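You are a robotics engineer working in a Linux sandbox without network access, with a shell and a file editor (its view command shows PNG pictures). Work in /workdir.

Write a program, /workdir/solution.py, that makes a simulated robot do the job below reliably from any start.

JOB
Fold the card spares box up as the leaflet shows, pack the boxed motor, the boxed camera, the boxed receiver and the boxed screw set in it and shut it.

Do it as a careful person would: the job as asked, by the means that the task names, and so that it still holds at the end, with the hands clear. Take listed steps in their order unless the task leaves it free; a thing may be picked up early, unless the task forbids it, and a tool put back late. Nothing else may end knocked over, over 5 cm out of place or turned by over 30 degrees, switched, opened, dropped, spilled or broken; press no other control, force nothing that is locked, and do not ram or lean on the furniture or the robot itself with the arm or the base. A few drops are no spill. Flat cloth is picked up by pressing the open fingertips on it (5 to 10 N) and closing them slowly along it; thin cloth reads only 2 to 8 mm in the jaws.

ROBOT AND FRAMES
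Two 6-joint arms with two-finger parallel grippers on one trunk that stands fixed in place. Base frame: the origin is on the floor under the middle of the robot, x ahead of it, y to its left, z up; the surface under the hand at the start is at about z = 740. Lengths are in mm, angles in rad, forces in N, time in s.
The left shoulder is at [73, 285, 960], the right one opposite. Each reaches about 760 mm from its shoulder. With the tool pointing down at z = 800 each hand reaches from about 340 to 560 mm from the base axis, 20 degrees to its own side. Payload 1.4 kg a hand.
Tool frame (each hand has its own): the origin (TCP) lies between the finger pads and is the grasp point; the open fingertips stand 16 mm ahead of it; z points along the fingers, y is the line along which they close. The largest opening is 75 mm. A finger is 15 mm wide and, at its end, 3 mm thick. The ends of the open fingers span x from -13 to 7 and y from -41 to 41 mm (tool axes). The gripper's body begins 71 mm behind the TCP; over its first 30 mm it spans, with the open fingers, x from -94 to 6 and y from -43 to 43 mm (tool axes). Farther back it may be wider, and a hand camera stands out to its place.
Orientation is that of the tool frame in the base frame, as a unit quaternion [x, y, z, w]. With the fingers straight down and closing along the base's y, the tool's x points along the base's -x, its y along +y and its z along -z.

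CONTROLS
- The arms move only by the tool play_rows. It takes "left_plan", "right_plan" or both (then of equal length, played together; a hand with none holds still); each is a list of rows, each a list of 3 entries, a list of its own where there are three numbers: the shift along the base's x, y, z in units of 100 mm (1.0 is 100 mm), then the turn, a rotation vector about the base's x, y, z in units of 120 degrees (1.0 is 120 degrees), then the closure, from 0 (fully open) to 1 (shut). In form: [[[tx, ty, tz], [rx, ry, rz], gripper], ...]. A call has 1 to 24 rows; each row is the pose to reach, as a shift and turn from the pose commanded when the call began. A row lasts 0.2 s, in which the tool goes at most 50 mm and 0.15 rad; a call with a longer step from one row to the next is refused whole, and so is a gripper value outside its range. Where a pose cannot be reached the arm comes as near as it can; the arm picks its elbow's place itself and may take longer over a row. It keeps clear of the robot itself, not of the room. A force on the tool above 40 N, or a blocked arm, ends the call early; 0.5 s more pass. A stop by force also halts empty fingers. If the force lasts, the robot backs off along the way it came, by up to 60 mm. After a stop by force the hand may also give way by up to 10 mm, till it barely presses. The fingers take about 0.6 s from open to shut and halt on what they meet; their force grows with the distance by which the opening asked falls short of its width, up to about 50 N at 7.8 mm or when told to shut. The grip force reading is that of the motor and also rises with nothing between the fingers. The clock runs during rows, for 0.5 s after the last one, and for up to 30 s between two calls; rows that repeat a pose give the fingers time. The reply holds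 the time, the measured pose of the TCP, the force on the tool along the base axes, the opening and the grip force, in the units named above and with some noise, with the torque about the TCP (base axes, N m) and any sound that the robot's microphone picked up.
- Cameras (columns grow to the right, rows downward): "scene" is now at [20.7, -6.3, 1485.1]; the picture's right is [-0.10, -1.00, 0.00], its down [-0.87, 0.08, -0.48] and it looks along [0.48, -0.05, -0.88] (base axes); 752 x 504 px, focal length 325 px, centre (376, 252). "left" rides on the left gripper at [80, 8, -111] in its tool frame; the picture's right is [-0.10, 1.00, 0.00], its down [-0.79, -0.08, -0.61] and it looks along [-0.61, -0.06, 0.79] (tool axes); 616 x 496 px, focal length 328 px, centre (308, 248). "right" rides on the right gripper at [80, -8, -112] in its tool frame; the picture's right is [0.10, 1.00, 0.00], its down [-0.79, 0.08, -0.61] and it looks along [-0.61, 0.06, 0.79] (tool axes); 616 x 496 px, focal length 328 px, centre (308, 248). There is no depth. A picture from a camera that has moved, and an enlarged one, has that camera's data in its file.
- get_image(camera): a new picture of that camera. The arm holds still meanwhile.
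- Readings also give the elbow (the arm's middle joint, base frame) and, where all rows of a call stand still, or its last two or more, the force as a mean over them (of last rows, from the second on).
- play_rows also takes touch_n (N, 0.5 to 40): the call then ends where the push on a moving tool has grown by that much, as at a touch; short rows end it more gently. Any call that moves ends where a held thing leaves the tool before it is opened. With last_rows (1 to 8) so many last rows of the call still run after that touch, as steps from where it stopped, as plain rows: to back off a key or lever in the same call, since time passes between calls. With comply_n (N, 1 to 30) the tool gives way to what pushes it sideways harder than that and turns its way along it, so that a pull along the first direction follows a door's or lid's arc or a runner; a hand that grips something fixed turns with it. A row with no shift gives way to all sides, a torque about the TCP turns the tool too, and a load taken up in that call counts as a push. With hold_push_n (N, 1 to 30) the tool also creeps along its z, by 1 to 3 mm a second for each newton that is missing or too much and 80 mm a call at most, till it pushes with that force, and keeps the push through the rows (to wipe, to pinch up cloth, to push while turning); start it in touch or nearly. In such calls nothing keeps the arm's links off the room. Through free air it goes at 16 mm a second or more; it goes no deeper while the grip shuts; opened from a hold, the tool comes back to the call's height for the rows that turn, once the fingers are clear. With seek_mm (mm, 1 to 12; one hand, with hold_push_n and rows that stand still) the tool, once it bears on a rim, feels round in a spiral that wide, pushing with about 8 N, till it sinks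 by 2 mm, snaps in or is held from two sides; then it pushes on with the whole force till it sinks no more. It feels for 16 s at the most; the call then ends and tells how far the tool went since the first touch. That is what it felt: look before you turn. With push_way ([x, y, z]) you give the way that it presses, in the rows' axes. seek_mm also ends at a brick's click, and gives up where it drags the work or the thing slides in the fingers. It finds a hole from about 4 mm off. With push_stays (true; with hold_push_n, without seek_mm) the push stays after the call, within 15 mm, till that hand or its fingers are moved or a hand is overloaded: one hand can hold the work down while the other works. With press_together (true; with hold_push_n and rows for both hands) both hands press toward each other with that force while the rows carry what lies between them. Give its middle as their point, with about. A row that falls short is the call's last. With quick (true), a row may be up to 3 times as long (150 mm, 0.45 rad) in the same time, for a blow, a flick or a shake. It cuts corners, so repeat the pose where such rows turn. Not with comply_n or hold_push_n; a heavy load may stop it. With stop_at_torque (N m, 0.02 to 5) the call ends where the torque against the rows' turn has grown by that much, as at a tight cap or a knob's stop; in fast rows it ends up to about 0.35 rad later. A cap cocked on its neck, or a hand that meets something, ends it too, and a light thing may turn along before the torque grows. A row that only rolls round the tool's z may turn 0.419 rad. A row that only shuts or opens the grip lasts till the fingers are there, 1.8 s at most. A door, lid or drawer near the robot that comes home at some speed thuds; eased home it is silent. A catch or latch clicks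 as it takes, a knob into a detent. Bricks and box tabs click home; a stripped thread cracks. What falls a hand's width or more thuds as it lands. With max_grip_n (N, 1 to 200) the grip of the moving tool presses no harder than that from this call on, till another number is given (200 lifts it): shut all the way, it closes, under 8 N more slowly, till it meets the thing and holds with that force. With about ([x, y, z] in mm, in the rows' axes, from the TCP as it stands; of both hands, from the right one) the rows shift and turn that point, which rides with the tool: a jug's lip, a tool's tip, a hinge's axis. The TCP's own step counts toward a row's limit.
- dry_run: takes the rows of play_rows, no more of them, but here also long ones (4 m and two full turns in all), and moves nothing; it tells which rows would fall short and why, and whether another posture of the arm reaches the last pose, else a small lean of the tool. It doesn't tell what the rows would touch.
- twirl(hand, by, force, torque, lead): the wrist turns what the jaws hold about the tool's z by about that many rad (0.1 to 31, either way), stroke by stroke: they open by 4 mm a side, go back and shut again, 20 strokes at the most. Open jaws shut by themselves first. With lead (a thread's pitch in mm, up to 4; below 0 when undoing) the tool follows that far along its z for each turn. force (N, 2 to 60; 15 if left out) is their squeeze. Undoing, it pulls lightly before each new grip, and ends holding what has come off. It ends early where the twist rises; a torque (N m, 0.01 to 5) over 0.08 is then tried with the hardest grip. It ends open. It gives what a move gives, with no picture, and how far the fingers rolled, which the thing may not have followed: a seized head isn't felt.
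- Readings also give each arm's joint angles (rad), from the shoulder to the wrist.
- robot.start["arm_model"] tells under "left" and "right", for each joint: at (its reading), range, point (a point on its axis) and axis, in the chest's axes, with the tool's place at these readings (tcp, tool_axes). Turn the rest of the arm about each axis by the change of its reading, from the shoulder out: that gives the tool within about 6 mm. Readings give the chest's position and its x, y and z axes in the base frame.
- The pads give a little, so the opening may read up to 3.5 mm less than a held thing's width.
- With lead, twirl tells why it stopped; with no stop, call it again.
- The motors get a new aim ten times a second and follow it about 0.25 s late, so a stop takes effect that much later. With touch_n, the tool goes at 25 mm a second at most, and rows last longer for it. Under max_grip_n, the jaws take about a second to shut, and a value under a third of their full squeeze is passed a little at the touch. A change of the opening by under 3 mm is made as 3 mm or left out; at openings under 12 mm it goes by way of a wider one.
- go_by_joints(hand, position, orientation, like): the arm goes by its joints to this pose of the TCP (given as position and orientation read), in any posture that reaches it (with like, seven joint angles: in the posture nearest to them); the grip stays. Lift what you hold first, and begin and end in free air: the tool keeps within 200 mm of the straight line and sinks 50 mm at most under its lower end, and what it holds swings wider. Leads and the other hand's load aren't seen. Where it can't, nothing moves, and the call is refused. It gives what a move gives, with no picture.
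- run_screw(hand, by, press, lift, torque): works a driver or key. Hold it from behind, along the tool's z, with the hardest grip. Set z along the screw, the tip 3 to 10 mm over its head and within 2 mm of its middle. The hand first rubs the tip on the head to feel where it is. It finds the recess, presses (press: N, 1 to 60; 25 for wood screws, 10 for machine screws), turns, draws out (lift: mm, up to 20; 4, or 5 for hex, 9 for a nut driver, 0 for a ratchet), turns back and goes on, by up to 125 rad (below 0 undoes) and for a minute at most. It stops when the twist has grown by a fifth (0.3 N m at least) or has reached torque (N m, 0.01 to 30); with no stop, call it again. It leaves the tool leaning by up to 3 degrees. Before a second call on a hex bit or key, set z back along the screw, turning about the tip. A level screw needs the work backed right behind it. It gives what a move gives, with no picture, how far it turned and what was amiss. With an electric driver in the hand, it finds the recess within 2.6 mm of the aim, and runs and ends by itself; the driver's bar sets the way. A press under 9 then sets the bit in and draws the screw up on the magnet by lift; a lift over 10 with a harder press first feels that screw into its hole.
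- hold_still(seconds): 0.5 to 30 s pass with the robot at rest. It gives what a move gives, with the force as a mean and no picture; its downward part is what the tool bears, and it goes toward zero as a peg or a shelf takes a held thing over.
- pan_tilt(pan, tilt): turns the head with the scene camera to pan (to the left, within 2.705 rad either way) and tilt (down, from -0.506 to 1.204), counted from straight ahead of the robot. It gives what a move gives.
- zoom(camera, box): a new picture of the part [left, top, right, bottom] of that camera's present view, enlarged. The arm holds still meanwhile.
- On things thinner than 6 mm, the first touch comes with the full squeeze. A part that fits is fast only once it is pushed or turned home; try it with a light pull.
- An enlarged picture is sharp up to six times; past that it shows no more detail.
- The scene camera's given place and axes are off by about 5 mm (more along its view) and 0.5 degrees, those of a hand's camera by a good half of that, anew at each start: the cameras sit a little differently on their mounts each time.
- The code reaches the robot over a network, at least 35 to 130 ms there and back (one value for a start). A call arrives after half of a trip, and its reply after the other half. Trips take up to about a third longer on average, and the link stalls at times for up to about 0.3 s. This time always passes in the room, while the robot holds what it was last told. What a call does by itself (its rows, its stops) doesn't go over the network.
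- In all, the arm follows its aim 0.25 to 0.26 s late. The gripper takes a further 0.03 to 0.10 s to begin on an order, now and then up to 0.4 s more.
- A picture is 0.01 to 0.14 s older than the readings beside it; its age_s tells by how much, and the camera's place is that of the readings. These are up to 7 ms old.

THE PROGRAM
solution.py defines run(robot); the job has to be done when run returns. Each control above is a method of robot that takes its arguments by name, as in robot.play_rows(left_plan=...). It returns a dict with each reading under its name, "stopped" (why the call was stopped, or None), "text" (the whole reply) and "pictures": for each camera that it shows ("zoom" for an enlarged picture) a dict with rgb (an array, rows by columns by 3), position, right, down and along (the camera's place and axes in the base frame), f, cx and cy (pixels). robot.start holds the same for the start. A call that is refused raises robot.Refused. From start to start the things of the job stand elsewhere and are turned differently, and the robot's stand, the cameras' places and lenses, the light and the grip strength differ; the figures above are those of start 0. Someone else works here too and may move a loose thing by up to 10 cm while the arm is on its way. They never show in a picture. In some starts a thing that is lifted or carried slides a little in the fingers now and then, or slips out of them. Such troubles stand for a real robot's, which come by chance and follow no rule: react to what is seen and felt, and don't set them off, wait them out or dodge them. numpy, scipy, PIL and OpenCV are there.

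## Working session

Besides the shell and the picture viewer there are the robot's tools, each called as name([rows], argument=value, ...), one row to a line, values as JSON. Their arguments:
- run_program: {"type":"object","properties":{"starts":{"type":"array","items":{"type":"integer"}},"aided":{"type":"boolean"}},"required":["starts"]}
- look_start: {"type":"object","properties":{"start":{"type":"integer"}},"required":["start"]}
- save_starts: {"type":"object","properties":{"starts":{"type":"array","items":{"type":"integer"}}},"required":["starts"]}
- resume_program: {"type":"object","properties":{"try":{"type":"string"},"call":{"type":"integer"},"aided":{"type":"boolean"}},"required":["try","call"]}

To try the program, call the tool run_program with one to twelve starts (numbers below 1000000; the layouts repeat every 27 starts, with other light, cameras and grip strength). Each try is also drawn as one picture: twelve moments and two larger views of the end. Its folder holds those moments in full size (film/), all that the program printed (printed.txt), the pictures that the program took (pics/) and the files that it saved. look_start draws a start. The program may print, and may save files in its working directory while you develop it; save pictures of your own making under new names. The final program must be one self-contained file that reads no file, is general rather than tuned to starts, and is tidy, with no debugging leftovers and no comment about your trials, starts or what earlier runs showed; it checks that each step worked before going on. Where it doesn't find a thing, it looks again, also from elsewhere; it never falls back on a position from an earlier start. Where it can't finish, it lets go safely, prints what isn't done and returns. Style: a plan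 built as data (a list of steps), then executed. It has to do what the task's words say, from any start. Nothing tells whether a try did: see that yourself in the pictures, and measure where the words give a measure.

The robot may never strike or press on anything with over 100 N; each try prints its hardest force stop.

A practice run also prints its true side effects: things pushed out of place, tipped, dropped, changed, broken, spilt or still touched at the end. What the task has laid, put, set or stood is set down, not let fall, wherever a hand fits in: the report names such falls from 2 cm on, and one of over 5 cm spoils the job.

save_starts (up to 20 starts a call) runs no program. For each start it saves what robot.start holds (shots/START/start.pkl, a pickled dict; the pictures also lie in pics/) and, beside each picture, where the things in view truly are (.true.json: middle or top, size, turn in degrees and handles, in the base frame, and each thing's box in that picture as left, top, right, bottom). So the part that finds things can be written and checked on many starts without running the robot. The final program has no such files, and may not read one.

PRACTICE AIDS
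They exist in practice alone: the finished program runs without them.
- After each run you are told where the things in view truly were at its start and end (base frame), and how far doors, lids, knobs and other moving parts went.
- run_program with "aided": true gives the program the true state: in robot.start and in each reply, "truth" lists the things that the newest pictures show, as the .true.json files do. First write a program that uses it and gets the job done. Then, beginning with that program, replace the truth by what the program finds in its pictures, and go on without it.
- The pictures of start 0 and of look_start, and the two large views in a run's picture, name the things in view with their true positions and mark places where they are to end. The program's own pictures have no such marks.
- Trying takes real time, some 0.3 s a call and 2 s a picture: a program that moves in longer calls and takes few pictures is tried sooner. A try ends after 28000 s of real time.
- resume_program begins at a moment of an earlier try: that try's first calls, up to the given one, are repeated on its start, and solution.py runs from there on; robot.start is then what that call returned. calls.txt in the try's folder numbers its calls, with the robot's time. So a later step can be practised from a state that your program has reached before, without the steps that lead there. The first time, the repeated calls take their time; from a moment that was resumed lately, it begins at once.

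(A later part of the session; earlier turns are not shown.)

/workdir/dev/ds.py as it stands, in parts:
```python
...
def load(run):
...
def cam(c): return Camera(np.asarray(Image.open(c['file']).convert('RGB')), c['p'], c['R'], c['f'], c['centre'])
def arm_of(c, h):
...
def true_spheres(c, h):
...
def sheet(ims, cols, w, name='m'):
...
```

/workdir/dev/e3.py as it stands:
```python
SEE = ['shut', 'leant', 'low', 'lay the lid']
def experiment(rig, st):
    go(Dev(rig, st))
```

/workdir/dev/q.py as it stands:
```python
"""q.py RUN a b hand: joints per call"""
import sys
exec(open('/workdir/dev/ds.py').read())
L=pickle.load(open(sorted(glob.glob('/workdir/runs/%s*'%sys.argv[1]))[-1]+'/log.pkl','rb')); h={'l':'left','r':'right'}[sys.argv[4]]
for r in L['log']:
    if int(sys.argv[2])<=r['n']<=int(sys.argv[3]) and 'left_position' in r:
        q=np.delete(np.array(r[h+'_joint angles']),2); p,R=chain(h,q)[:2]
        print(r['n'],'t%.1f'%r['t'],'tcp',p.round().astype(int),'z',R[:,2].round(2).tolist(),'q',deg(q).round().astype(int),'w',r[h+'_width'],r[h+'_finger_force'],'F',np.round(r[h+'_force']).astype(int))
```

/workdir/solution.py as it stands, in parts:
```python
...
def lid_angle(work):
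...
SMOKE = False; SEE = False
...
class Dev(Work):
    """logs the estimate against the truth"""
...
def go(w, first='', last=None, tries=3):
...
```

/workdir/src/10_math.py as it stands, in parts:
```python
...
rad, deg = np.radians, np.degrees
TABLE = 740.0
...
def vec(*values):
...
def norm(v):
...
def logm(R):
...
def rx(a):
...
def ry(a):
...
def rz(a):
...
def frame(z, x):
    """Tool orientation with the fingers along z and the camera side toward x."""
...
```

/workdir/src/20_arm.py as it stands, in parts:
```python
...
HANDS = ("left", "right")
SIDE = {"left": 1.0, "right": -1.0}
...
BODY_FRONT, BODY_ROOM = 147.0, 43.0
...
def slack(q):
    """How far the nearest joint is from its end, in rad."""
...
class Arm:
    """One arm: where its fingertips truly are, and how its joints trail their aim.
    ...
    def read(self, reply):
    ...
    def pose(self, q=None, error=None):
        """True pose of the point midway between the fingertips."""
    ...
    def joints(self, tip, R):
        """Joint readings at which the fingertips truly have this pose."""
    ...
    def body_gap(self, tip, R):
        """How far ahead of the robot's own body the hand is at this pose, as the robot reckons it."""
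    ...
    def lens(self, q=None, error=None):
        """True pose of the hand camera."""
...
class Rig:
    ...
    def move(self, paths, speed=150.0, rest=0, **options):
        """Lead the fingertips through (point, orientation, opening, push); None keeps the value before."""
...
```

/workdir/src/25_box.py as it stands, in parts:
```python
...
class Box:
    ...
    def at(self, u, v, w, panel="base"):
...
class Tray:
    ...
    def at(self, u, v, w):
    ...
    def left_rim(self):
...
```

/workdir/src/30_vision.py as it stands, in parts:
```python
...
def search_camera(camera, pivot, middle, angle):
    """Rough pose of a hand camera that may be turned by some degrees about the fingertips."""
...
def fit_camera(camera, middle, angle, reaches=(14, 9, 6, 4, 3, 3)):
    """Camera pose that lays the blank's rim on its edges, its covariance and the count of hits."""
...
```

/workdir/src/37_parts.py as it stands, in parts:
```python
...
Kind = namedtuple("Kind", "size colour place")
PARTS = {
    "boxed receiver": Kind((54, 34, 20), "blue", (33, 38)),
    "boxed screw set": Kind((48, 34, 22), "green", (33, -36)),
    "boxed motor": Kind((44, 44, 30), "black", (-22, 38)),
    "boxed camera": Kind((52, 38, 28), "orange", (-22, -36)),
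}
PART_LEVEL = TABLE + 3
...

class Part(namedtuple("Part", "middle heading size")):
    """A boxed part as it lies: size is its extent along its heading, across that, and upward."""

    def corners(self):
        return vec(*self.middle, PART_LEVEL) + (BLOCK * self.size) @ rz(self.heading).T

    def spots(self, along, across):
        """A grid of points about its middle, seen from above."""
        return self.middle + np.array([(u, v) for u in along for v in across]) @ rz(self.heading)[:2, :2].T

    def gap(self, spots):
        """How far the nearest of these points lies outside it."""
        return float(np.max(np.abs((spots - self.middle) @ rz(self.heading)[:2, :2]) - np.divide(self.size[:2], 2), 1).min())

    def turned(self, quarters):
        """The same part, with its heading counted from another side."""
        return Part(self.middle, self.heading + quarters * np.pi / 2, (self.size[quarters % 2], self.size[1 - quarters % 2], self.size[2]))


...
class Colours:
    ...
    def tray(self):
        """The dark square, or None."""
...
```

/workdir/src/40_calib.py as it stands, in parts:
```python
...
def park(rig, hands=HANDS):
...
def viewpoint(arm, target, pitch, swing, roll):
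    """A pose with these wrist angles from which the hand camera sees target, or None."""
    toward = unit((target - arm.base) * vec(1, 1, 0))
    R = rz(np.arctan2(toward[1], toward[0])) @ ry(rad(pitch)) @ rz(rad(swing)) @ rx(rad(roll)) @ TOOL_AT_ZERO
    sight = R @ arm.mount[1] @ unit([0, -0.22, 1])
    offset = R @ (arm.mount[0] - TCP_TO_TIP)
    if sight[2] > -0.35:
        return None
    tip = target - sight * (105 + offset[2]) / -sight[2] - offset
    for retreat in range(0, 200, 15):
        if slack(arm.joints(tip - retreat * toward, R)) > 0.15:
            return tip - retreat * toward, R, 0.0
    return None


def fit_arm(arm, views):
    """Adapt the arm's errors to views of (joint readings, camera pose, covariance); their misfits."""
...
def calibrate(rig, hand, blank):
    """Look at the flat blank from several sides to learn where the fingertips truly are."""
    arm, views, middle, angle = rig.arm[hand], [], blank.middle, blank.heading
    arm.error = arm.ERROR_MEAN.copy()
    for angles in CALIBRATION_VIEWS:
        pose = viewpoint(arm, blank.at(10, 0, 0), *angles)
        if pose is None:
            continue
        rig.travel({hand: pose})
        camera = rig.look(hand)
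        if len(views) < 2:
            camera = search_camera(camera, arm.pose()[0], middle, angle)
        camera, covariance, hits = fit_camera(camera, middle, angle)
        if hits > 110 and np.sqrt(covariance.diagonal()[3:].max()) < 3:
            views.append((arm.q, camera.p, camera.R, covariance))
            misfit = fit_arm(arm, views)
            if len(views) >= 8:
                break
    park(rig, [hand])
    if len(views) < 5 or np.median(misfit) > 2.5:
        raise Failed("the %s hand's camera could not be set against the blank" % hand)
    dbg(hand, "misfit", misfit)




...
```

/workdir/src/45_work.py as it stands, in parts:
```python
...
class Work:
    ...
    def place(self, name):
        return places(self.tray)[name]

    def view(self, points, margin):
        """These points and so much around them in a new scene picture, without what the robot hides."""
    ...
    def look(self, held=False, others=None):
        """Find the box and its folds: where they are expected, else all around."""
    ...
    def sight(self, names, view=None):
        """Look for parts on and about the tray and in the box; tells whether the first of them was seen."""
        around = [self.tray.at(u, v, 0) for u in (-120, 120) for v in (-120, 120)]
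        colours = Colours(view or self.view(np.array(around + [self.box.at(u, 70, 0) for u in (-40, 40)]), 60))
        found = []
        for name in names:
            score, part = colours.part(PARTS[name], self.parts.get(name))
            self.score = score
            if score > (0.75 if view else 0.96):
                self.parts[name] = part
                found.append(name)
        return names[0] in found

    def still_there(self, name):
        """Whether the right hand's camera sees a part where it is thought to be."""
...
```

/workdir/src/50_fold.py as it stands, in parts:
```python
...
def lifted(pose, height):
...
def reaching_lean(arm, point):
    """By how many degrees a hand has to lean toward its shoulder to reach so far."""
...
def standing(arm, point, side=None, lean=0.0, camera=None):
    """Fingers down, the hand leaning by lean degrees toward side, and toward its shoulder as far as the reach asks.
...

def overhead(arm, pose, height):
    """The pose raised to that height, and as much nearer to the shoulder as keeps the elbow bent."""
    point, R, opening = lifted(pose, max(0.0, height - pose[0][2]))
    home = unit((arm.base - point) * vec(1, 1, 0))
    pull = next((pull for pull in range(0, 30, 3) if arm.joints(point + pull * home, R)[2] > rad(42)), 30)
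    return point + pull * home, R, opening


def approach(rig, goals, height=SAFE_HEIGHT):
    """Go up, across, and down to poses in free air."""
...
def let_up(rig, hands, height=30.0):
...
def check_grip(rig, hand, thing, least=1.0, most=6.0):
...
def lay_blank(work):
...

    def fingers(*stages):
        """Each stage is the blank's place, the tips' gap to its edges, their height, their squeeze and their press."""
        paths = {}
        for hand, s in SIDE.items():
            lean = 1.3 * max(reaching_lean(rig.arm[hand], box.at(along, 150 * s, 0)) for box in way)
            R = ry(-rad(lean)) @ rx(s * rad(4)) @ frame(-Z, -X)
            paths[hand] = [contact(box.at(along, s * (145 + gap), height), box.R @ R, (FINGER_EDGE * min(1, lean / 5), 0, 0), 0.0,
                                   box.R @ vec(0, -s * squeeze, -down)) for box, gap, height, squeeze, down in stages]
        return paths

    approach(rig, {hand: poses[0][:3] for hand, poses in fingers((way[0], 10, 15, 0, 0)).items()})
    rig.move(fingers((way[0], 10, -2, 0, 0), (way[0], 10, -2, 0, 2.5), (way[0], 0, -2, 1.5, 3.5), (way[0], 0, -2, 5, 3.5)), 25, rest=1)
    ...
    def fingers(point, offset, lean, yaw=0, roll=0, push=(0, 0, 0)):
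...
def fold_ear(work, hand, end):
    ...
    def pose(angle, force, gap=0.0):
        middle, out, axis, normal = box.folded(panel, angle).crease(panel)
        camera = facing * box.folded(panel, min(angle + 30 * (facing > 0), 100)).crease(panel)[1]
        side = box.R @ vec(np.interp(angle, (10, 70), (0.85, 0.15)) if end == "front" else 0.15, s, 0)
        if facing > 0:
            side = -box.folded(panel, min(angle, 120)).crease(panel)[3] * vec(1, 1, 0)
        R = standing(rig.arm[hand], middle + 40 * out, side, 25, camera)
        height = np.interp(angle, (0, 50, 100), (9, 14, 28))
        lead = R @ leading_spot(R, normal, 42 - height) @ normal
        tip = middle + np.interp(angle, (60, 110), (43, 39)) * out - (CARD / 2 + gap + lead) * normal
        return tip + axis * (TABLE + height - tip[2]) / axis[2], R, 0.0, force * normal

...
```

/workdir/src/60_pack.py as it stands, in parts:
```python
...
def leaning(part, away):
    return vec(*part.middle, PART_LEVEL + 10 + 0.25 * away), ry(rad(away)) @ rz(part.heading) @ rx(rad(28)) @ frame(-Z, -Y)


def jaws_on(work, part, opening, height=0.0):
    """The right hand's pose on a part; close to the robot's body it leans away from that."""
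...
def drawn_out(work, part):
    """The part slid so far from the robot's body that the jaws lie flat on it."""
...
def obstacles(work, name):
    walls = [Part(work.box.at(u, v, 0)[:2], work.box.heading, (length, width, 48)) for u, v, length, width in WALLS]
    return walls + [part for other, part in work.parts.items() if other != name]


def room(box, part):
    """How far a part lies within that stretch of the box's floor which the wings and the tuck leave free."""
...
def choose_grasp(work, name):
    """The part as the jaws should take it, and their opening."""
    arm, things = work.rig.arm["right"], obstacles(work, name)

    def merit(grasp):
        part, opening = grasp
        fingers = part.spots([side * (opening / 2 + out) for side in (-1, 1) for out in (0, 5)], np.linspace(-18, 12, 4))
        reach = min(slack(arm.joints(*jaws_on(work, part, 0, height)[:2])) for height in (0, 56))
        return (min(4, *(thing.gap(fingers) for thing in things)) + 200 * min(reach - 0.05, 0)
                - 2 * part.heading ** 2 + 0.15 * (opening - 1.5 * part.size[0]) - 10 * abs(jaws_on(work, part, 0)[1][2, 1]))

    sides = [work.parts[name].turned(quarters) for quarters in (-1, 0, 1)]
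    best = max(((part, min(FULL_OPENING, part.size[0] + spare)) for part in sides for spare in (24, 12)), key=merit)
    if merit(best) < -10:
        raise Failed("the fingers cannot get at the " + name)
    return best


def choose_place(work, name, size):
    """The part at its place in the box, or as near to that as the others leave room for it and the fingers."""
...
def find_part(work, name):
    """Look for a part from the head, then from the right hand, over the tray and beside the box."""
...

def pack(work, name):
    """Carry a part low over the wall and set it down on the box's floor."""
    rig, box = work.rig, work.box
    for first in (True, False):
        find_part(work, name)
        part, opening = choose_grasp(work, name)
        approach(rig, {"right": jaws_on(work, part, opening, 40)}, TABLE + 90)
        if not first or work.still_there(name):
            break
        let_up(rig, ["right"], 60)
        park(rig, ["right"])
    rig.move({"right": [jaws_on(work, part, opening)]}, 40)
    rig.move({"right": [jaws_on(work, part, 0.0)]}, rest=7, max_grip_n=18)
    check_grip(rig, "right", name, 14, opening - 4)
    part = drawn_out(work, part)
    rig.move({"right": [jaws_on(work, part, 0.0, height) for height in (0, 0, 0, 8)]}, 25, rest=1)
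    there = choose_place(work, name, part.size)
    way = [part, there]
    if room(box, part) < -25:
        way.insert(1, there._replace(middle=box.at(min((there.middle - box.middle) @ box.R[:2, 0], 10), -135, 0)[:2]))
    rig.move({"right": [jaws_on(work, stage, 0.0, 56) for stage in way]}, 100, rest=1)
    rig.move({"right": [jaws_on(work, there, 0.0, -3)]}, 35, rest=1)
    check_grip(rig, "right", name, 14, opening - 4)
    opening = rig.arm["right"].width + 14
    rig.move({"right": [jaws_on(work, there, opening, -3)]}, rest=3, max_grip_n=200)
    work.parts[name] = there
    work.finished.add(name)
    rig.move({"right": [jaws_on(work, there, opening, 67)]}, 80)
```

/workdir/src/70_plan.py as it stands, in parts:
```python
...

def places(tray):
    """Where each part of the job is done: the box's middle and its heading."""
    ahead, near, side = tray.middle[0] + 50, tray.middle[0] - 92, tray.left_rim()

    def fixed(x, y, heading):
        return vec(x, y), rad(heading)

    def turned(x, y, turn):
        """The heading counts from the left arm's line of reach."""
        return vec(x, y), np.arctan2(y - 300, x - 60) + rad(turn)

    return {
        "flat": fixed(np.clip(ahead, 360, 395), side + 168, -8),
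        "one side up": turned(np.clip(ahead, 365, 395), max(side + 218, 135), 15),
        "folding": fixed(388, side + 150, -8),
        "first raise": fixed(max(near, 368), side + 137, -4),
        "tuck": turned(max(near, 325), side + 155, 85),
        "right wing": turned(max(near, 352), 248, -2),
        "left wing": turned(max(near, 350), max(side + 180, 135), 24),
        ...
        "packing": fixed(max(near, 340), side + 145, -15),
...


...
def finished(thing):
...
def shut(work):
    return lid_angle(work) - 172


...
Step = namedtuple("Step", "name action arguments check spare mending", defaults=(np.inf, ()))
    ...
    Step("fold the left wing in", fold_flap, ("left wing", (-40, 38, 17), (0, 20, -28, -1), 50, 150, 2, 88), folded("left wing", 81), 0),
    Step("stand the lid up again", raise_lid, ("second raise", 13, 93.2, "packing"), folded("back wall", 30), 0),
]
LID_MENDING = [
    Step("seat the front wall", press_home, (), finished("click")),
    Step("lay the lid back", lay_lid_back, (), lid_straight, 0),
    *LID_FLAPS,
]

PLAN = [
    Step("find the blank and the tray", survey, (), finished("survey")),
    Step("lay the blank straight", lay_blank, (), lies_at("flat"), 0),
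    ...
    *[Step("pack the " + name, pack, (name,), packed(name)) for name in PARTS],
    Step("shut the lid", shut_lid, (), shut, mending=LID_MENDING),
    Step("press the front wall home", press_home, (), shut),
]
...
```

```bash
cd /workdir; export OMP_NUM_THREADS=1; cat dev/ds.py | head -20; python3 - <<'P'
exec(open('/workdir/dev/ds.py').read())
np.set_printoptions(precision=0,suppress=True,linewidth=160)
for run in ('071_start19','071_start2','071_start20'):
    L=pickle.load(open('runs/'+run+'/log.pkl','rb')); marks=sorted((s['n'],k) for k,s in L['states'].items()); err={h:list(L['states'].values())[-1]['arms'][h]['error'] for h in HANDS}
    for r in L['log']:
        if 'left_position' not in r or r['n']<=marks[0][0]: continue
        tag=[k for n,k in marks if n<r['n']][-1]; h='left'
        if r[h+'_position'][2]>800 or not tag.startswith(('stand the lid','raise the back')): continue
        q=np.delete(np.array(r[h+'_joint angles']),2); s=true_spheres(dict(q={h:q},error=err,width={h:r[h+'_width']}),h)
        i=40+(s[40:,2]-s[40:,3]).argmin(); print(run[4:],tag[:9],r['n'],i,len(s),s[i],'tip',s[0,:3],r['left_force'])
P
```

```text
"""datasets: pictures with logged camera, truth and joints"""
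import pickle, glob, json, os
from PIL import Image
exec(open('/workdir/dev/off.py').read())
def load(run):
    d = run if os.path.isdir(run) else [p for p in ('/workdir/keep/054/' + run, '/workdir/keep/' + run, '/workdir/runs/' + run) if os.path.isdir(p)][0]
    L = pickle.load(open(d + '/log.pkl', 'rb')); fs = [f for f in sorted(glob.glob(d + '/pics/*.png'), key=lambda f: int(os.path.basename(f).split('_')[0])) if '/000_' not in f]
    fs = fs[-len(L['cams']):]
    for c, f in zip(L['cams'], fs): c['file'] = f
    return L
def cam(c): return Camera(np.asarray(Image.open(c['file']).convert('RGB')), c['p'], c['R'], c['f'], c['centre'])
def arm_of(c, h):
    a = Arm.__new__(Arm); a.hand = h; a.base = vec(60, 300 * SIDE[h], 900); a.error = c['error'][h]; a.q = a.strained = c['q'][h]; return a
def true_spheres(c, h):
    a = arm_of(c, h); s = spheres(h, a.q + a.offsets(a.q, a.error), c['width'][h]); s[:, :3] = a.base + (s[:, :3] - a.base) @ expm(a.error[6:9]).T + a.error[9:12]; return s
def sheet(ims, cols, w, name='m'):
    h = int(w * min(i.shape[0] / i.shape[1] for i in ims)); W = Image.new('RGB', (w * cols, h * ((len(ims) + cols - 1) // cols)))
    for k, i in enumerate(ims):
        s = min(w / i.shape[1], h / i.shape[0]); W.paste(Image.fromarray(np.ascontiguousarray(i)).resize((int(i.shape[1] * s), int(i.shape[0] * s)), Image.LANCZOS), (k % cols * w, k // cols * h))
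    W.save('/workdir/pics/%s.png' % name)
start19 raise the 236 40 131 [567. 402. 761.   0.] tip [570. 288. 775.] [-4.6, -1.9, 1.9]
start19 raise the 237 40 131 [565. 365. 757.   0.] tip [567. 251. 771.] [5.5, 2.3, -1.6]
start19 raise the 238 41 131 [523. 361. 758.   0.] tip [564. 253. 771.] [7.0, 2.9, -3.5]
start19 stand the 339 41 131 [534. 370. 754.   0.] tip [571. 260. 761.] [-3.7, -0.1, 0.8]
start19 stand the 340 40 131 [566. 369. 744.   0.] tip [564. 254. 752.] [-1.1, 0.1, 0.2]
start19 stand the 356 40 131 [575. 365. 752.   0.] tip [570. 250. 759.] [-6.5, -3.0, 2.2]
start19 stand the 357 40 131 [567. 332. 745.   0.] tip [561. 217. 753.] [6.3, 2.1, -1.4]
start19 stand the 358 40 131 [552. 329. 758.   0.] tip [547. 215. 771.] [5.4, 2.4, -2.7]
start2 raise the 223 40 131 [565. 339. 766.   0.] tip [570. 225. 778.] [-1.3, -0.1, 0.9]
start2 raise the 224 40 131 [558. 300. 756.   0.] tip [562. 186. 769.] [5.2, 0.8, -1.6]
start2 raise the 225 41 131 [517. 294. 759.   0.] tip [559. 187. 771.] [5.1, 1.8, -3.3]
start2 stand the 322 40 131 [567. 305. 753.   0.] tip [564. 191. 760.] [-3.4, -0.5, 1.2]
start2 stand the 323 40 131 [562. 271. 745.   0.] tip [558. 157. 753.] [4.8, 1.2, -1.2]
start2 stand the 324 40 131 [546. 269. 758.   0.] tip [542. 155. 772.] [4.4, 0.3, -1.8]
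start20 raise the 237 41 131 [528. 301. 764.   0.] tip [571. 193. 774.] [-2.1, 0.1, 1.4]
start20 raise the 238 40 131 [558. 268. 751.   0.] tip [560. 153. 761.] [5.2, 0.6, -3.4]
start20 raise the 239 41 131 [512. 263. 758.   0.] tip [554. 156. 770.] [7.5, 2.3, -3.3]
start20 raise the 242 41 131 [506. 262. 771.   0.] tip [549. 155. 787.] [-3.5, -1.1, 1.3]
start20 raise the 243 41 131 [511. 302. 771.   0.] tip [554. 196. 786.] [-5.1, -0.9, 1.3]
start20 stand the 336 41 131 [530. 265. 749.   0.] tip [566. 155. 756.] [-4.8, 0.9, 2.8]
start20 stand the 337 41 131 [527. 235. 744.   0.] tip [564. 125. 751.] [5.6, 2.6, 0.6]
start20 stand the 338 40 131 [546. 233. 755.   0.] tip [541. 118. 767.] [5.2, 1.0, -2.3]
start20 stand the 341 40 131 [539. 235. 770.   0.] tip [536. 121. 785.] [-4.4, 0.1, 0.3]
start20 stand the 342 41 131 [506. 266. 771.   0.] tip [542. 156. 786.] [-5.6, -1.3, 2.4]
```

```bash
cd /workdir; export OMP_NUM_THREADS=1; for r in 071_start37 071_start39; do ALL=1 dev/oo $r | sed -n '/lay the blank straight 0/,/fold the left side/p' | cut -c1-190; done; python3 dev/q.py 071_start37 50 54 r;  python3 dev/q.py 071_start37 50 54 l; python3 dev/q.py 071_start39 46 50 r;  python3 dev/q.py 071_start39 46 50 l; grep -a " \. " runs/071_start37/out.txt | head -4;  grep -a " \. " runs/071_start39/out.txt | head -4; grep -a " \. " runs/071_start20/out.txt | head -2
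```

```text
M lay the blank straight 0
 . 51 edges L [ 28 153 0] l0,-5 o0.0 F[1 8 8] R [ 35 -133 4] l-5,2 o0.0 F[ 0 -6 0]
span 286.72
 . 52 there L [ -5 143 1] l-0,0 o0.0 F[ 4 2 -1] R [ 89 -68 14] l-4,-5 o0.0 F[-2 -6 1]
57 LOOK 336,160,-27 m0.65** err -1,-0,0.2 
M lay the blank straight 1
 # 61 right hand out of reach, row 5 (row 5: the arm would meet the robot's body; short by 8.0 mm and 0.017 rad)
 . 62 edges L [ -2 152 0] l0,-5 o0.0 F[1 9 6] R [ 0 -136 3] l-0,2 o0.0 F[ 0 -7 0]
span 287.48
 . 63 there L [-37 166 1] l2,-5 o0.0 F[ 2 5 -1] R [ 59 -107 14] l-0,3 o0.0 F[ 0 -10 1]
67 LOOK 362,180,-9 m0.66 err -1,-1,0.4 
M fold the left side up 0
M lay the blank straight 0
 . 46 edges L [ 29 153 0] l0,-5 o0.0 F[2 8 7] R [ 34 -132 3] l-1,1 o0.0 F[ 1 -6 0]
span 284.74
 . 47 there L [ -8 131 2] l-0,-2 o0.0 F[4 1 0] R [ 56 -101 13] l-1,-3 o0.0 F[-2 -4 0]
50 LOOK 360,101,-14 m0.80 err -1,-1,0.2 
M lay the blank straight 1
 . 54 edges L [-18 153 0] l1,-5 o0.0 F[2 8 7] R [ -11 -132 1] l-1,2 o0.0 F[ 0 -6 -1]
span 285.63
 . 55 there L [-32 160 2] l1,-5 o0.0 F[ 2 5 -2] R [ -4 -127 6] l0,3 o0.0 F[-3 -8 2]
58 LOOK 363,117,-10 m0.79 err -1,-0,0.0 
M fold the left side up 0
50 t87.8 tcp [286  15 767] z [0.04, -0.15, -0.99] q [51 45 92 48 97 79] w 0.0 40.3 F [0 0 1]
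51 t90.6 tcp [296  34 756] z [0.06, -0.11, -0.99] q [51 48 89 46 96 80] w 0.0 39.7 F [-3 -6  0]
52 t94.2 tcp [372  61 765] z [0.1, -0.0, -0.99] q [47 60 63 53 94 52] w 0.0 39.8 F [-4 -4  1]
53 t96.6 tcp [362  20 796] z [0.06, -0.13, -0.99] q [45 56 64 63 98 51] w 0.0 40.0 F [ 0  0 -1]
54 t100.4 tcp [ 278 -339  999] z [0.18, -0.02, -0.98] q [ -8 -11 109  71  89 -11] w 0.0 39.7 F [ 0  2 -2]
50 t87.8 tcp [433 288 771] z [0.06, 0.06, -1.0] q [  7  41  98  37  94 -27] w 0.0 39.9 F [-1  0  2]
51 t90.6 tcp [429 285 754] z [0.06, 0.07, -1.0] q [  7  43 100  34  94 -26] w 0.0 39.6 F [5 7 8]
52 t94.2 tcp [396 297 756] z [0.03, -0.01, -1.0] q [  2  39 107  33  90 -10] w 0.0 39.3 F [ 4  0 -1]
53 t96.6 tcp [396 325 798] z [0.03, 0.07, -1.0] q [ -1  33 105  40  94 -12] w 0.0 39.6 F [ 0 -1 -2]
54 t100.4 tcp [ 283  348 1003] z [0.23, 0.01, -0.97] q [-11 -12 109  70  88 -14] w 0.0 39.9 F [ 0  0 -2]
46 t83.9 tcp [353   1 763] z [0.06, 0.02, -1.0] q [41 47 89 40 91 59] w 0.0 39.5 F [-2 -6  0]
47 t86.7 tcp [385  17 772] z [0.08, 0.1, -0.99] q [40 52 78 43 89 44] w 0.0 39.4 F [-3 -3  0]
48 t89.1 tcp [371 -20 802] z [0.03, -0.03, -1.0] q [39 48 78 54 93 43] w 0.0 39.0 F [ 1  0 -2]
49 t92.2 tcp [ 299 -345 1006] z [0.27, -0.02, -0.96] q [ -9 -11 108  67  89 -13] w 0.0 39.0 F [ 0  2 -3]
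46 t83.9 tcp [457 245 754] z [0.05, 0.03, -1.0] q [ 10  49  87  41  92 -11] w 0.0 38.8 F [5 6 7]
47 t86.7 tcp [415 241 757] z [0.05, -0.03, -1.0] q [  9  42 101  35  89   2] w 0.0 39.0 F [4 0 0]
48 t89.1 tcp [411 266 797] z [0.03, 0.03, -1.0] q [ 6 36 99 43 92  0] w 0.0 39.0 F [ 0 -1 -1]
49 t92.2 tcp [ 297  351 1003] z [0.25, -0.03, -0.97] q [-13 -10 107  68  85 -12] w 0.0 39.1 F [ 0  0 -2]
    . 51 edges L [ 28 153   0] l0,-5 o0.0 F[1 8 8] R [  35 -133    4] l-5,2 o0.0 F[ 0 -6  0]
    . 52 there L [ -5 143   1] l-0,0 o0.0 F[ 4  2 -1] R [ 89 -68  14] l-4,-5 o0.0 F[-2 -6  1]
    . 62 edges L [ -2 152   0] l0,-5 o0.0 F[1 9 6] R [   0 -136    3] l-0,2 o0.0 F[ 0 -7  0]
    . 63 there L [-37 166   1] l2,-5 o0.0 F[ 2  5 -1] R [  59 -107   14] l-0,3 o0.0 F[  0 -10   1]
    . 46 edges L [ 29 153   0] l0,-5 o0.0 F[2 8 7] R [  34 -132    3] l-1,1 o0.0 F[ 1 -6  0]
    . 47 there L [ -8 131   2] l-0,-2 o0.0 F[4 1 0] R [  56 -101   13] l-1,-3 o0.0 F[-2 -4  0]
    . 54 edges L [-18 153   0] l1,-5 o0.0 F[2 8 7] R [ -11 -132    1] l-1,2 o0.0 F[ 0 -6 -1]
    . 55 there L [-32 160   2] l1,-5 o0.0 F[ 2  5 -2] R [  -4 -127    6] l0,3 o0.0 F[-3 -8  2]
    . 46 edges L [-14 138   1] l-0,-3 o0.0 F[-1  6  0] R [ -14 -147    1] l-0,4 o0.0 F[ 0 -8  3]
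    . 47 there L [ 64 119   5] l-1,-2 o0.0 F[-1  6  0] R [ -84 -127    2] l2,5 o0.0 F[ 2 -3 -2]
```

```bash
cd /workdir; export OMP_NUM_THREADS=1; cat dev/off.py | head -8; sed -n '/^def search_camera/,/^def /p' src/30_vision.py; cat > dev/c1.py <<'P'
import sys
exec(open('/workdir/dev/ds.py').read())
np.set_printoptions(precision=1,suppress=True,linewidth=160)
run,h,a,b=sys.argv[1],sys.argv[2],int(sys.argv[3]),int(sys.argv[4])
L=load(run); start=pickle.load(open('/workdir/shots/%d/start.pkl'%(int(run.split('start')[1])%27),'rb'))
st=list(L['states'].values())[0]['extra']; middle,angle=st['middle'],st['angle']; ims=[]
for c in L['cams']:
    n=int(os.path.basename(c['file']).split('_')[0])
    if a<=n<=b and h in c['file']:
        camera=cam(c); A=arm_of(c,h)
        fitted,cov,hits=fit_camera(camera,middle,angle)
        s=search_camera(camera,A.pose()[0],middle,angle); f2,cov2,h2=fit_camera(s,middle,angle)
        print(n,deg(A.q).round(),'plain',hits,np.sqrt(cov.diagonal()[3:]).max().round(1),(fitted.p-camera.p),'search',h2,np.sqrt(cov2.diagonal()[3:]).max().round(1),f2.p-camera.p, deg(logm(f2.R@camera.R.T)))
        ims.append(camera.rgb)
sheet(ims,4,300)
P
python3 dev/c1.py 071_start18 right 22 44
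```

```text
"""offline helpers"""
import glob, numpy as np
np.set_printoptions(suppress=True, precision=1, linewidth=200)
src=''.join(open(f).read() for f in sorted(glob.glob('/workdir/src/*.py')))
def dbg(*a): pass
exec(src)
def sl(h,tip,R):
    q=inverse(h,tip-R@TCP_TO_TIP,R); m=np.minimum(q-JOINT_LOW,JOINT_HIGH-q); return deg(m.min()), int(m.argmin())
def search_camera(camera, pivot, middle, angle):
    """Rough pose of a hand camera that may be turned by some degrees about the fingertips."""
    points, normals, slit = outline_points(middle, angle)
    points, normals = points[~slit][::3], normals[~slit][::3]
    image, blocked = log_blue(camera, 1.5), camera.blocked()
    random = np.random.default_rng(0)
    mean, spread = np.zeros(6), np.diag(np.r_[rad([4.5, 4.5, 3]), 8, 8, 6] ** 2)

    def candidate(x):
        return camera.placed(pivot + expm(x[:3]) @ (camera.p - pivot) + x[3:], expm(x[:3]) @ camera.R)

    for gap in (14, 10, 7, 5, 3.5):
        pairs = np.array([points - gap * normals, points + gap * normals])
        tried = random.multivariate_normal(mean, spread, 1200)
        pixels = np.array([candidate(x).project(pairs) for x in tried])
        value, seen = sample(image, pixels, 0), sample(blocked, pixels, 0, 1).max(1) == 0
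        score = np.sum(seen * (np.clip(value[:, 0] - value[:, 1], 0, 0.35) - 0.1), 1)
        elite = tried[np.argsort(-score)[:40]]
        mean, spread = elite.mean(0), 1.5 * np.cov(elite.T)
    return candidate(mean)


def fit_camera(camera, middle, angle, reaches=(14, 9, 6, 4, 3, 3)):
29 [47. 64. 34. 76. 90. -0.] plain 18 3.5 [24.7  8.7 23.9] search 414 0.5 [ 6.7 -2.7 -6.5] [-6.9  3.6  0.4]
32 [32. 64. 38. 64. 60. 44.] plain 103 1.3 [34.6  4.4  9.4] search 333 0.8 [ 2.1  1.8 10.5] [ 2.1 -2.6  0.9]
34 [ 63.  53.  52.  80. 111.  62.] plain 59 2.1 [-41.    3.2   1.8] search 326 0.6 [ 2.1 -4.3 16.2] [ 3.1 -3.   1.1]
37 [47. 33. 90. 22. 87.  3.] plain 36 2.5 [-121.7   56.2   14.7] search 414 0.4 [ 1.8  7.5 11.9] [ 3.4 -1.1 -1.2]
39 [  38.   37.   92.   13.   67. -104.] plain 16 11.0 [16.3 14.2 -8.7] search 279 0.9 [-8.  12.2 11.9] [ 3.4  0.9 -0.3]
42 [ 63.  64.  37.  64. 116. -42.] plain 7 26.0 [-12.7 -29.6 -42.1] search 330 0.5 [-7.   7.7 16.7] [ 4.7 -1.9  0.4]
44 [ 50.  56.  45.  73.  87. -87.] plain 18 30.8 [ 5.8  7.  -8.2] search 215 1.1 [-5.9 14.5 12.7] [ 2.9 -0.9  0.6]
```

```bash
cd /workdir; export OMP_NUM_THREADS=1; cat >> dev/c1.py <<'P'
arm=Arm(h,start); views=[]
for c in L['cams']:
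    n=int(os.path.basename(c['file']).split('_')[0])
    if a<=n<=b and h in c['file']:
        camera=cam(c); A=arm_of(c,h); f2,cov,hits=fit_camera(search_camera(camera,A.pose()[0],middle,angle),middle,angle)
        if hits>110: views.append((A.q,f2.p,f2.R,cov)); print(n,fit_arm(arm,views),deg(arm.error[:9]),arm.error[9:12])
for q,p,R,_ in views: lp,lR=arm.lens(q); print(deg(q).round(),lp-p,deg(logm(lR@R.T)))
P
python3 dev/c1.py 071_start18 right 22 44 | tail -14; python3 dev/q.py 071_start18 23 33 r; sed -n 23,33p runs/071_start18/calls.txt
```

```text
29 [0.] [ 0.   0.5  0.3  5.4  1.9 -0.4 -0.8  0.6  0.1] [14.   7.7 -6.7]
32 [0.7 0.6] [-0.1  0.2  0.2  4.5 -1.8 -2.7 -3.6 -2.3 -2.2] [10.9 13.2 -3.4]
34 [8.9 1.6 2.1] [-0.   0.3 -0.2  3.8  4.1 -1.4 -0.3  0.2 -0.8] [7.3 8.6 1.5]
37 [10.5  1.3  2.5  2. ] [-0.   0.6 -1.5  4.2  2.1 -1.4 -0.5  0.7 -0.5] [6.8 3.9 2.5]
39 [11.5  1.   2.9  0.7  1.6] [-0.   1.2 -0.8  2.9  1.1 -0.8 -0.7  0.  -0. ] [9.2 4.2 6.4]
42 [12.   1.1  2.4  0.8  1.7  1.3] [-0.   1.1 -0.4  2.8  1.3 -0.9 -0.3 -0.1 -0.1] [10.2  5.4  6. ]
44 [12.1  1.   2.5  0.8  1.5  1.3  0.7] [-0.   1.1 -0.4  2.9  1.3 -0.9 -0.3 -0.1 -0. ] [10.4  5.6  5.2]
[47. 64. 34. 76. 90. -0.] [2.4 4.6 5.8] [ 2.5 -2.2  0.4]
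[32. 64. 38. 64. 60. 44.] [ 0.7 -0.2 -0.5] [ 0.2 -0.1 -0.2]
[ 63.  53.  52.  80. 111.  62.] [-3.2 -0.9  0.7] [-0.2  0.3  0.1]
[47. 33. 90. 22. 87.  3.] [ 0.4 -0.8  0.3] [-0.1  0.1 -0.2]
[  38.   37.   92.   13.   67. -104.] [-0.2 -0.9 -2. ] [-0.  -0.  -0.2]
[ 63.  64.  37.  64. 116. -42.] [-1.2  0.4 -1.5] [-0.1  0.2  0.1]
[ 50.  56.  45.  73.  87. -87.] [-0.5 -2.3 -1.6] [ 0.3 -0.1 -0.3]
23 t40.1 tcp [395  56 856] z [0.07, 0.08, -0.99] q [47 64 34 76 90  0] w 0.0 42.2 F [-5 -5  0]
25 t44.7 tcp [449  75 881] z [-0.08, 0.54, -0.84] q [32 64 38 64 60 44] w 0.0 42.8 F [7 3 0]
27 t48.5 tcp [281  83 872] z [0.28, -0.24, -0.93] q [ 63  53  52  80 111  62] w 0.0 42.1 F [3 6 1]
29 t51.6 tcp [395  80 880] z [0.36, 0.47, -0.81] q [47 33 90 22 87  3] w 0.0 42.0 F [3 5 0]
31 t56.6 tcp [489  68 876] z [0.2, 0.65, -0.73] q [  38   37   92   13   67 -104] w 0.0 42.1 F [-1  0  2]
33 t60.1 tcp [390 131 881] z [0.5, 0.02, -0.87] q [ 63  63  37  64 116 -42] w 0.0 42.4 F [-1 -4 -1]
23 40.1 s play_rows
24 40.2 s get_image
25 44.7 s play_rows
26 44.8 s get_image
27 48.5 s play_rows
28 48.6 s get_image
29 51.6 s play_rows
30 51.7 s get_image
31 56.6 s play_rows
32 56.6 s get_image
33 60.1 s play_rows
```

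```bash
cd /workdir; export OMP_NUM_THREADS=1 OPENBLAS_NUM_THREADS=1; python3 - <<'P'
import re
def sub(f, a, b, n=1):
    s=open('src/'+f).read(); assert s.count(a)>=1, (f,a); open('src/'+f,'w').write(s.replace(a,b) if n==0 else s.replace(a,b,n))
# A: ear keeps off the body
sub('50_fold.py','''def overhead(arm, pose, height):''','''def off_body(arm, point, R):
    """The orientation, leant away from the robot's body if the hand would come too close to that."""
    leant = [ry(rad(away)) @ R for away in range(0, 17, 2)]
    return next((R for R in leant if arm.body_gap(point, R) > BODY_ROOM - 8), leant[-1])


def overhead(arm, pose, height):''')
sub('50_fold.py','''        R = standing(rig.arm[hand], middle + 40 * out, side, 25, camera)
''','''        R = off_body(rig.arm[hand], middle + 46 * out, standing(rig.arm[hand], middle + 40 * out, side, 25, camera))
''')
# B: places
sub('70_plan.py','''def places(tray):
    """Where each part of the job is done: the box's middle and its heading."""
    ahead, near, side = tray.middle[0] + 50, tray.middle[0] - 92, tray.left_rim()

    def fixed(x, y, heading):''','''def places(tray, arm):
    """Where each part of the job is done: the box's middle and its heading."""
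    ahead, side = tray.middle[0] + 50, tray.left_rim()
    spare = np.clip(arm.error[9] - 8, 0, 14)

    def near(x):
        """No nearer than x, or than the table's edge and the right arm's errors allow."""
        return max(x + spare, tray.middle[0] - 92)

    def fixed(x, y, heading):''')
s=open('src/70_plan.py').read(); s=re.sub(r'max\(near, (\d+)\)',r'near(\1)',s); s=s.replace('fixed(388, side','fixed(388 + spare, side').replace('near(355)','near(361)').replace('("second raise", 13,','("second raise", 16,'); open('src/70_plan.py','w').write(s)
sub('45_work.py','places(self.tray)[name]','places(self.tray, self.rig.arm["right"])[name]')
# D: lay_blank
sub('50_fold.py','''    def fingers(*stages):
        """Each stage is the blank's place, the tips' gap to its edges, their height, their squeeze and their press."""
        paths = {}
        for hand, s in SIDE.items():
            lean = 1.3 * max(reaching_lean(rig.arm[hand], box.at(along, 150 * s, 0)) for box in way)
''','''    def fingers(*stages):
        """Each stage is the blank's place, the tips' gap to its edges, their height, their squeeze and their press.

        A finger that moves away from its shoulder tends to rise, so it keeps some press on the way.
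        """
        paths = {}
        for hand, s in SIDE.items():
            spots = [box.at(along, 150 * s, 0) for box in way]
            lean = 1.3 * max(reaching_lean(rig.arm[hand], spot) for spot in spots)
            least = np.clip((norm(spots[-1] - rig.arm[hand].base) - norm(spots[0] - rig.arm[hand].base)) / 8, 0, 2.5)
''')
sub('50_fold.py','box.R @ vec(0, -s * squeeze, -down)) for box, gap, height, squeeze, down in stages]','box.R @ vec(0, -s * squeeze, -max(down, least * (squeeze > 0))))\n                           for box, gap, height, squeeze, down in stages]')
# E: calibration
sub('40_calib.py','''        if slack(arm.joints(tip - retreat * toward, R)) > 0.15:
''','''        q = arm.joints(tip - retreat * toward, R)
        if slack(q) > 0.15 and q[2] > rad(42):
''')
sub('40_calib.py','''        camera = rig.look(hand)
        if len(views) < 2:
            camera = search_camera(camera, arm.pose()[0], middle, angle)
        camera, covariance, hits = fit_camera(camera, middle, angle)
''','''        picture = rig.look(hand)
        camera, covariance, hits = fit_camera(picture, middle, angle)
        if len(views) < 3 or hits < 150:
            searched = fit_camera(search_camera(picture, arm.pose()[0], middle, angle), middle, angle)
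            camera, covariance, hits = max((camera, covariance, hits), searched, key=lambda fit: fit[2])
''')
# F: parts
sub('37_parts.py','''    "boxed receiver": Kind((54, 34, 20), "blue", (33, 38)),
    "boxed screw set": Kind((48, 34, 22), "green", (33, -36)),
    "boxed motor": Kind((44, 44, 30), "black", (-22, 38)),
    "boxed camera": Kind((52, 38, 28), "orange", (-22, -36)),
''','''    "boxed motor": Kind((44, 44, 30), "black", (-24, 38)),
    "boxed camera": Kind((52, 38, 28), "orange", (-24, -36)),
    "boxed receiver": Kind((54, 34, 20), "blue", (36, 38)),
    "boxed screw set": Kind((48, 34, 22), "green", (36, -36)),
''')
sub('37_parts.py','''class Part(namedtuple("Part", "middle heading size")):
    """A boxed part as it lies: size is its extent along its heading, across that, and upward."""

    def corners(self):
        return vec(*self.middle, PART_LEVEL)''','''class Part(namedtuple("Part", "middle heading size level", defaults=(PART_LEVEL,))):
    """A boxed part as it lies: size is its extent along its heading, across that, and upward; level the height of its base."""

    def on_end(self):
        return self.size[2] > 40

    def corners(self):
        return vec(*self.middle, self.level)''')
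sub('37_parts.py','''        return Part(self.middle, self.heading + quarters * np.pi / 2, (self.size[quarters % 2], self.size[1 - quarters % 2], self.size[2]))
''','''        return self._replace(heading=self.heading + quarters * np.pi / 2,
                             size=(self.size[quarters % 2], self.size[1 - quarters % 2], self.size[2]))

    def piled(self, others, eye):
        """A part that seems, from there, to lie within another one lies on top of it."""
        for under in others:
            if under.gap(self.middle) < 9:
                share = under.size[2] / (eye[2] - self.level - self.size[2])
                return self._replace(middle=self.middle + share * (eye[:2] - self.middle), level=self.level + under.size[2])
        return self
''')
sub('37_parts.py','''- np.divide(self.size[:2], 2), 1).min())''','''- np.divide(self.size[:2], 2), -1).min())''')
sub('45_work.py','''        found = []
        for name in names:
            score, part = colours.part(PARTS[name], self.parts.get(name))
            self.score = score
            if score > (0.75 if view else 0.96):
                self.parts[name] = part
                found.append(name)
        return names[0] in found
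''','''        for name in reversed(names):
            score, part = colours.part(PARTS[name], self.parts.get(name))
            self.score = score
            found = score > (0.75 if view else 0.96)
            if found:
                self.parts[name] = part.piled(self.others(name), colours.view.eye) if name == names[0] else part
        return found

    def others(self, name):
        return [part for other, part in self.parts.items() if other != name]
''')
s=open('src/60_pack.py').read()
s=s.replace('''    return vec(*part.middle, PART_LEVEL + 10 + 0.25 * away), ry(rad(away)) @ rz(part.heading) @ rx(rad(28)) @ frame(-Z, -Y)
''','''    height, lean = (part.size[2] - 20, 44) if part.on_end() else (10, 28)
    return vec(*part.middle, part.level + height + 0.25 * away), ry(rad(away)) @ rz(part.heading) @ rx(rad(lean)) @ frame(-Z, -Y)
''')
s=s.replace("return walls + [part for other, part in work.parts.items() if other != name]","return walls + work.others(name)")
s=s.replace('''    arm, things = work.rig.arm["right"], obstacles(work, name)
''','''    arm, level = work.rig.arm["right"], work.parts[name].level
    things = [thing for thing in obstacles(work, name) if thing.level + thing.size[2] > level + 5]
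''')
s=s.replace('''200 * min(reach - 0.05, 0)
''','''200 * min(reach - 0.05, 0) - 0.4 * part.size[1] * part.on_end()
''').replace("if merit(best) < -10:","if merit(best) < (-25 if best[0].on_end() else -10):")
s=s[:s.index('def pack(work, name):')]+'''def pick_up(work, name):
    """Take a part that has just been seen, unless it has been moved meanwhile, and lift it a little; the part as it is held."""
    rig = work.rig
    for first in (True, False):
        part, opening = choose_grasp(work, name)
        approach(rig, {"right": jaws_on(work, part, opening, 40)}, TABLE + 90)
        if not first or work.still_there(name):
            break
        let_up(rig, ["right"], 60)
        park(rig, ["right"])
        find_part(work, name)
    rig.move({"right": [jaws_on(work, part, opening)]}, 40)
    rig.move({"right": [jaws_on(work, part, 0.0)]}, rest=7, max_grip_n=18)
    check_grip(rig, "right", name, 14, opening - 4)
    part = drawn_out(work, part)
    rig.move({"right": [jaws_on(work, part, 0.0, height) for height in (0, 0, 0, 8)]}, 25, rest=1)
    return part


def set_down(rig, name, pose):
    rig.move({"right": [lifted(pose, -3)]}, 35, rest=1)
    check_grip(rig, "right", name, 14, 60)
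    pose = (*pose[:2], rig.arm["right"].width + 14)
    rig.move({"right": [lifted(pose, -3)]}, rest=3, max_grip_n=200)
    rig.move({"right": [lifted(pose, 67)]}, 80)


def lay_down(work, name):
    """Take a part that stands on end to a free spot of the tray, and tip it there so far that it settles on a long face."""
    part = pick_up(work, name)

    def merit(spot):
        return min([70, *(other.gap(spot) for other in work.others(name))]) - 0.05 * abs(spot[0] - 330)

    spot = max((work.tray.at(u, v, 0)[:2] for u in (-40, 0, 40) for v in (-45, 0, 30)), key=merit)
    tilt, R = rad(48), jaws_on(work, Part(spot, 0.0, part.size), 0.0)[1]
    tipped = vec(*spot, PART_LEVEL + 2 + (part.size[2] - 20) * np.cos(tilt) + part.size[1] / 2 * np.sin(tilt)), rx(-tilt) @ R, 0.0
    work.rig.move({"right": [jaws_on(work, part, 0.0, 56), lifted(tipped, 56)]}, 100, rest=1)
    set_down(work.rig, name, tipped)
    del work.parts[name]
    park(work.rig, ["right"])


def pack(work, name):
    """Carry a part low over the wall and set it down on the box's floor."""
    box = work.box
    work.finished.discard(name)
    find_part(work, name)
    if work.parts[name].on_end():
        lay_down(work, name)
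        find_part(work, name)
    part = pick_up(work, name)
    there = choose_place(work, name, part.size)
    way = [part, there]
    if room(box, part._replace(level=PART_LEVEL)) < -25:
        way.insert(1, there._replace(middle=box.at(min((there.middle - box.middle) @ box.R[:2, 0], 10), -135, 0)[:2]))
    work.rig.move({"right": [jaws_on(work, stage, 0.0, 56) for stage in way]}, 100, rest=1)
    set_down(work.rig, name, jaws_on(work, there, 0.0))
    work.parts[name] = there
    work.finished.add(name)
'''
open('src/60_pack.py','w').write(s)
P
grep -n "finished & set(PARTS)" src/*.py; python3 - <<'P'
import pickle,glob,numpy as np
for r in sorted(glob.glob('/workdir/runs/071_*')+glob.glob('/workdir/keep/070*/*')+glob.glob('/workdir/keep/070_*')):
    try: L=pickle.load(open(r+'/log.pkl','rb'))
    except Exception: continue
    o=[]
    for k in ('press the front wall home 0','end'):
        if k in L['states']: f=L['states'][k]['extra']['folds']; o.append('%.0f+%.0f=%.0f'%(f['back wall'],f['lid'],f['back wall']+f['lid']))
    print(r[-11:],o,end='; ')
P
```

```text
src/55_lid.py:42:    work.grasp = (*grasp[:2], 37) if work.finished & set(PARTS) else grasp
070_start10 ['87+93=180', '87+94=181']; 070_start11 ['88+92=180', '88+92=180']; 070_start14 ['90+93=183', '88+94=182']; 070_start16 ['90+94=184', '90+95=184']; 070_start19 ['45+32=77']; 070_start20 ['39+2=41']; 070_start21 ['89+94=183', '89+94=183']; 070_start22 ['87+94=181', '87+94=181']; 070_start25 ['88+94=181', '87+94=181']; /070_start9 ['88+93=181', '88+93=181']; 071_start18 ['88+92=180', '88+92=181']; 071_start19 ['90+94=184', '90+94=184']; /071_start2 ['89+92=181', '89+92=181']; 071_start20 ['87+93=181', '87+94=181']; 071_start23 ['89+95=184', '89+95=184']; 071_start28 ['90+94=184', '88+94=182']; 071_start31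 ['2+2=4']; 071_start37 ['90+94=184', '90+94=184']; 071_start39 ['88+92=180', '88+93=180']; 071_start52 ['90+92=182', '90+94=184']; /071_start8 ['87+85=172', '46+55=101']; /071_start9 ['88+93=181', '88+94=182']; 
```

```bash
cd /workdir; export OMP_NUM_THREADS=1 OPENBLAS_NUM_THREADS=1; python3 - <<'P'
s=open('src/70_plan.py').read()
s=s.replace('''    return lid_angle(work) - 172
''','''    """The lid's front edge sinks by 2.5 mm a degree."""
    return 2.5 * (lid_angle(work) - 176)
''')
s=s.replace('''PLAN = [
''','''SHUTTING = Step("shut the lid", shut_lid, (), shut, 0, LID_MENDING)

PLAN = [
''').replace('''    Step("shut the lid", shut_lid, (), shut, mending=LID_MENDING),
    Step("press the front wall home", press_home, (), shut),''','''    SHUTTING,
    Step("press the front wall home", press_home, (), shut, mending=[SHUTTING]),''')
open('src/70_plan.py','w').write(s)
P
cat > dev/e10.py <<'P'
def experiment(rig, st):
    w = Dev(rig, st); go(w, 'screw', 'screw')
    if not SMOKE:
        find_part(w, 'boxed camera'); m = w.parts['boxed motor']; part = pick_up(w, 'boxed camera'); there = part._replace(middle=m.middle + vec(4, -3), level=PART_LEVEL + 31)
        rig.move({'right': [jaws_on(w, part, 0., 56), jaws_on(w, there, 0., 25)]}, 100); set_down(rig, 'camera', jaws_on(w, there, 0.)); park(rig)
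    go(w, 'camera', 'camera'); go(w, 'motor', 'motor'); go(w, 'shut')
P
LAY=8 dev/go dev/e10.py 071_start8 'pack the boxed screw set 2' | tail -5; cp solution.py /tmp/sol_e10.py; GAP=26 LAY="4 9 14 22 0 11 18 20" dev/go dev/e3.py | grep -v "^lag"; cp /tmp/sol_e10.py solution.py
```

```text
hands shut_lid 8:14 (1) finger/body
hands aim shut_lid 8:3 (1) finger/finger
hands aim press_home 8:8 (1) finger/finger
lag right press_home 8:-125 (1) turn 22 j3 8
smoke done 479 calls 760 rows
parts left fold_side:right side:folding 4:4 (1) 
hands fold_ear:left back ear 18:12 14:13 4:15 (3) finger/body
hands fold_flap:right wing 9:1 4:2 14:2 22:2 0:2 20:3 (8) cam/motor
gap right park 14:18 22:20 4:21 18:24 0:25 11:25 (6) [ 165. -110.  923.]
gap right shut_lid 0:19 18:22 4:23 14:25 (4) [166.  49. 934.]
hands shut_lid 18:14 22:14 0:14 14:14 11:14 4:14 (8) finger/body
hands aim shut_lid 0:3 22:3 11:3 18:3 20:4 4:4 (8) finger/finger
tub left raise_front 9:8 20:17 (2) motor
hands aim roll_front 9:11 (1) body/finger
hands fold_flap:left wing 11:8 20:9 9:10 (3) elbow/motor
hands aim fold_flap:left wing 9:2 20:13 (2) elbow/motor
hands aim press_home 14:9 0:9 9:14 (3) finger/finger
hands aim fold_ear:left back ear 14:12 (1) body/body
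tub left raise_lid:first raise 22:13 (1) motor
limit left j3 fold_side:right side:folding 0:-2 20:2 (2) [337. -37. 864.]
plate right aim fold_flap:right wing 0:6 (1) pitchlink
tub left fold_flap:left wing 0:20 (1) body
limit left j3 shut_lid 11:-0 (1) [412.  73. 849.]
smoke done 382 calls 3985 rowsresume 071_start8 404
```

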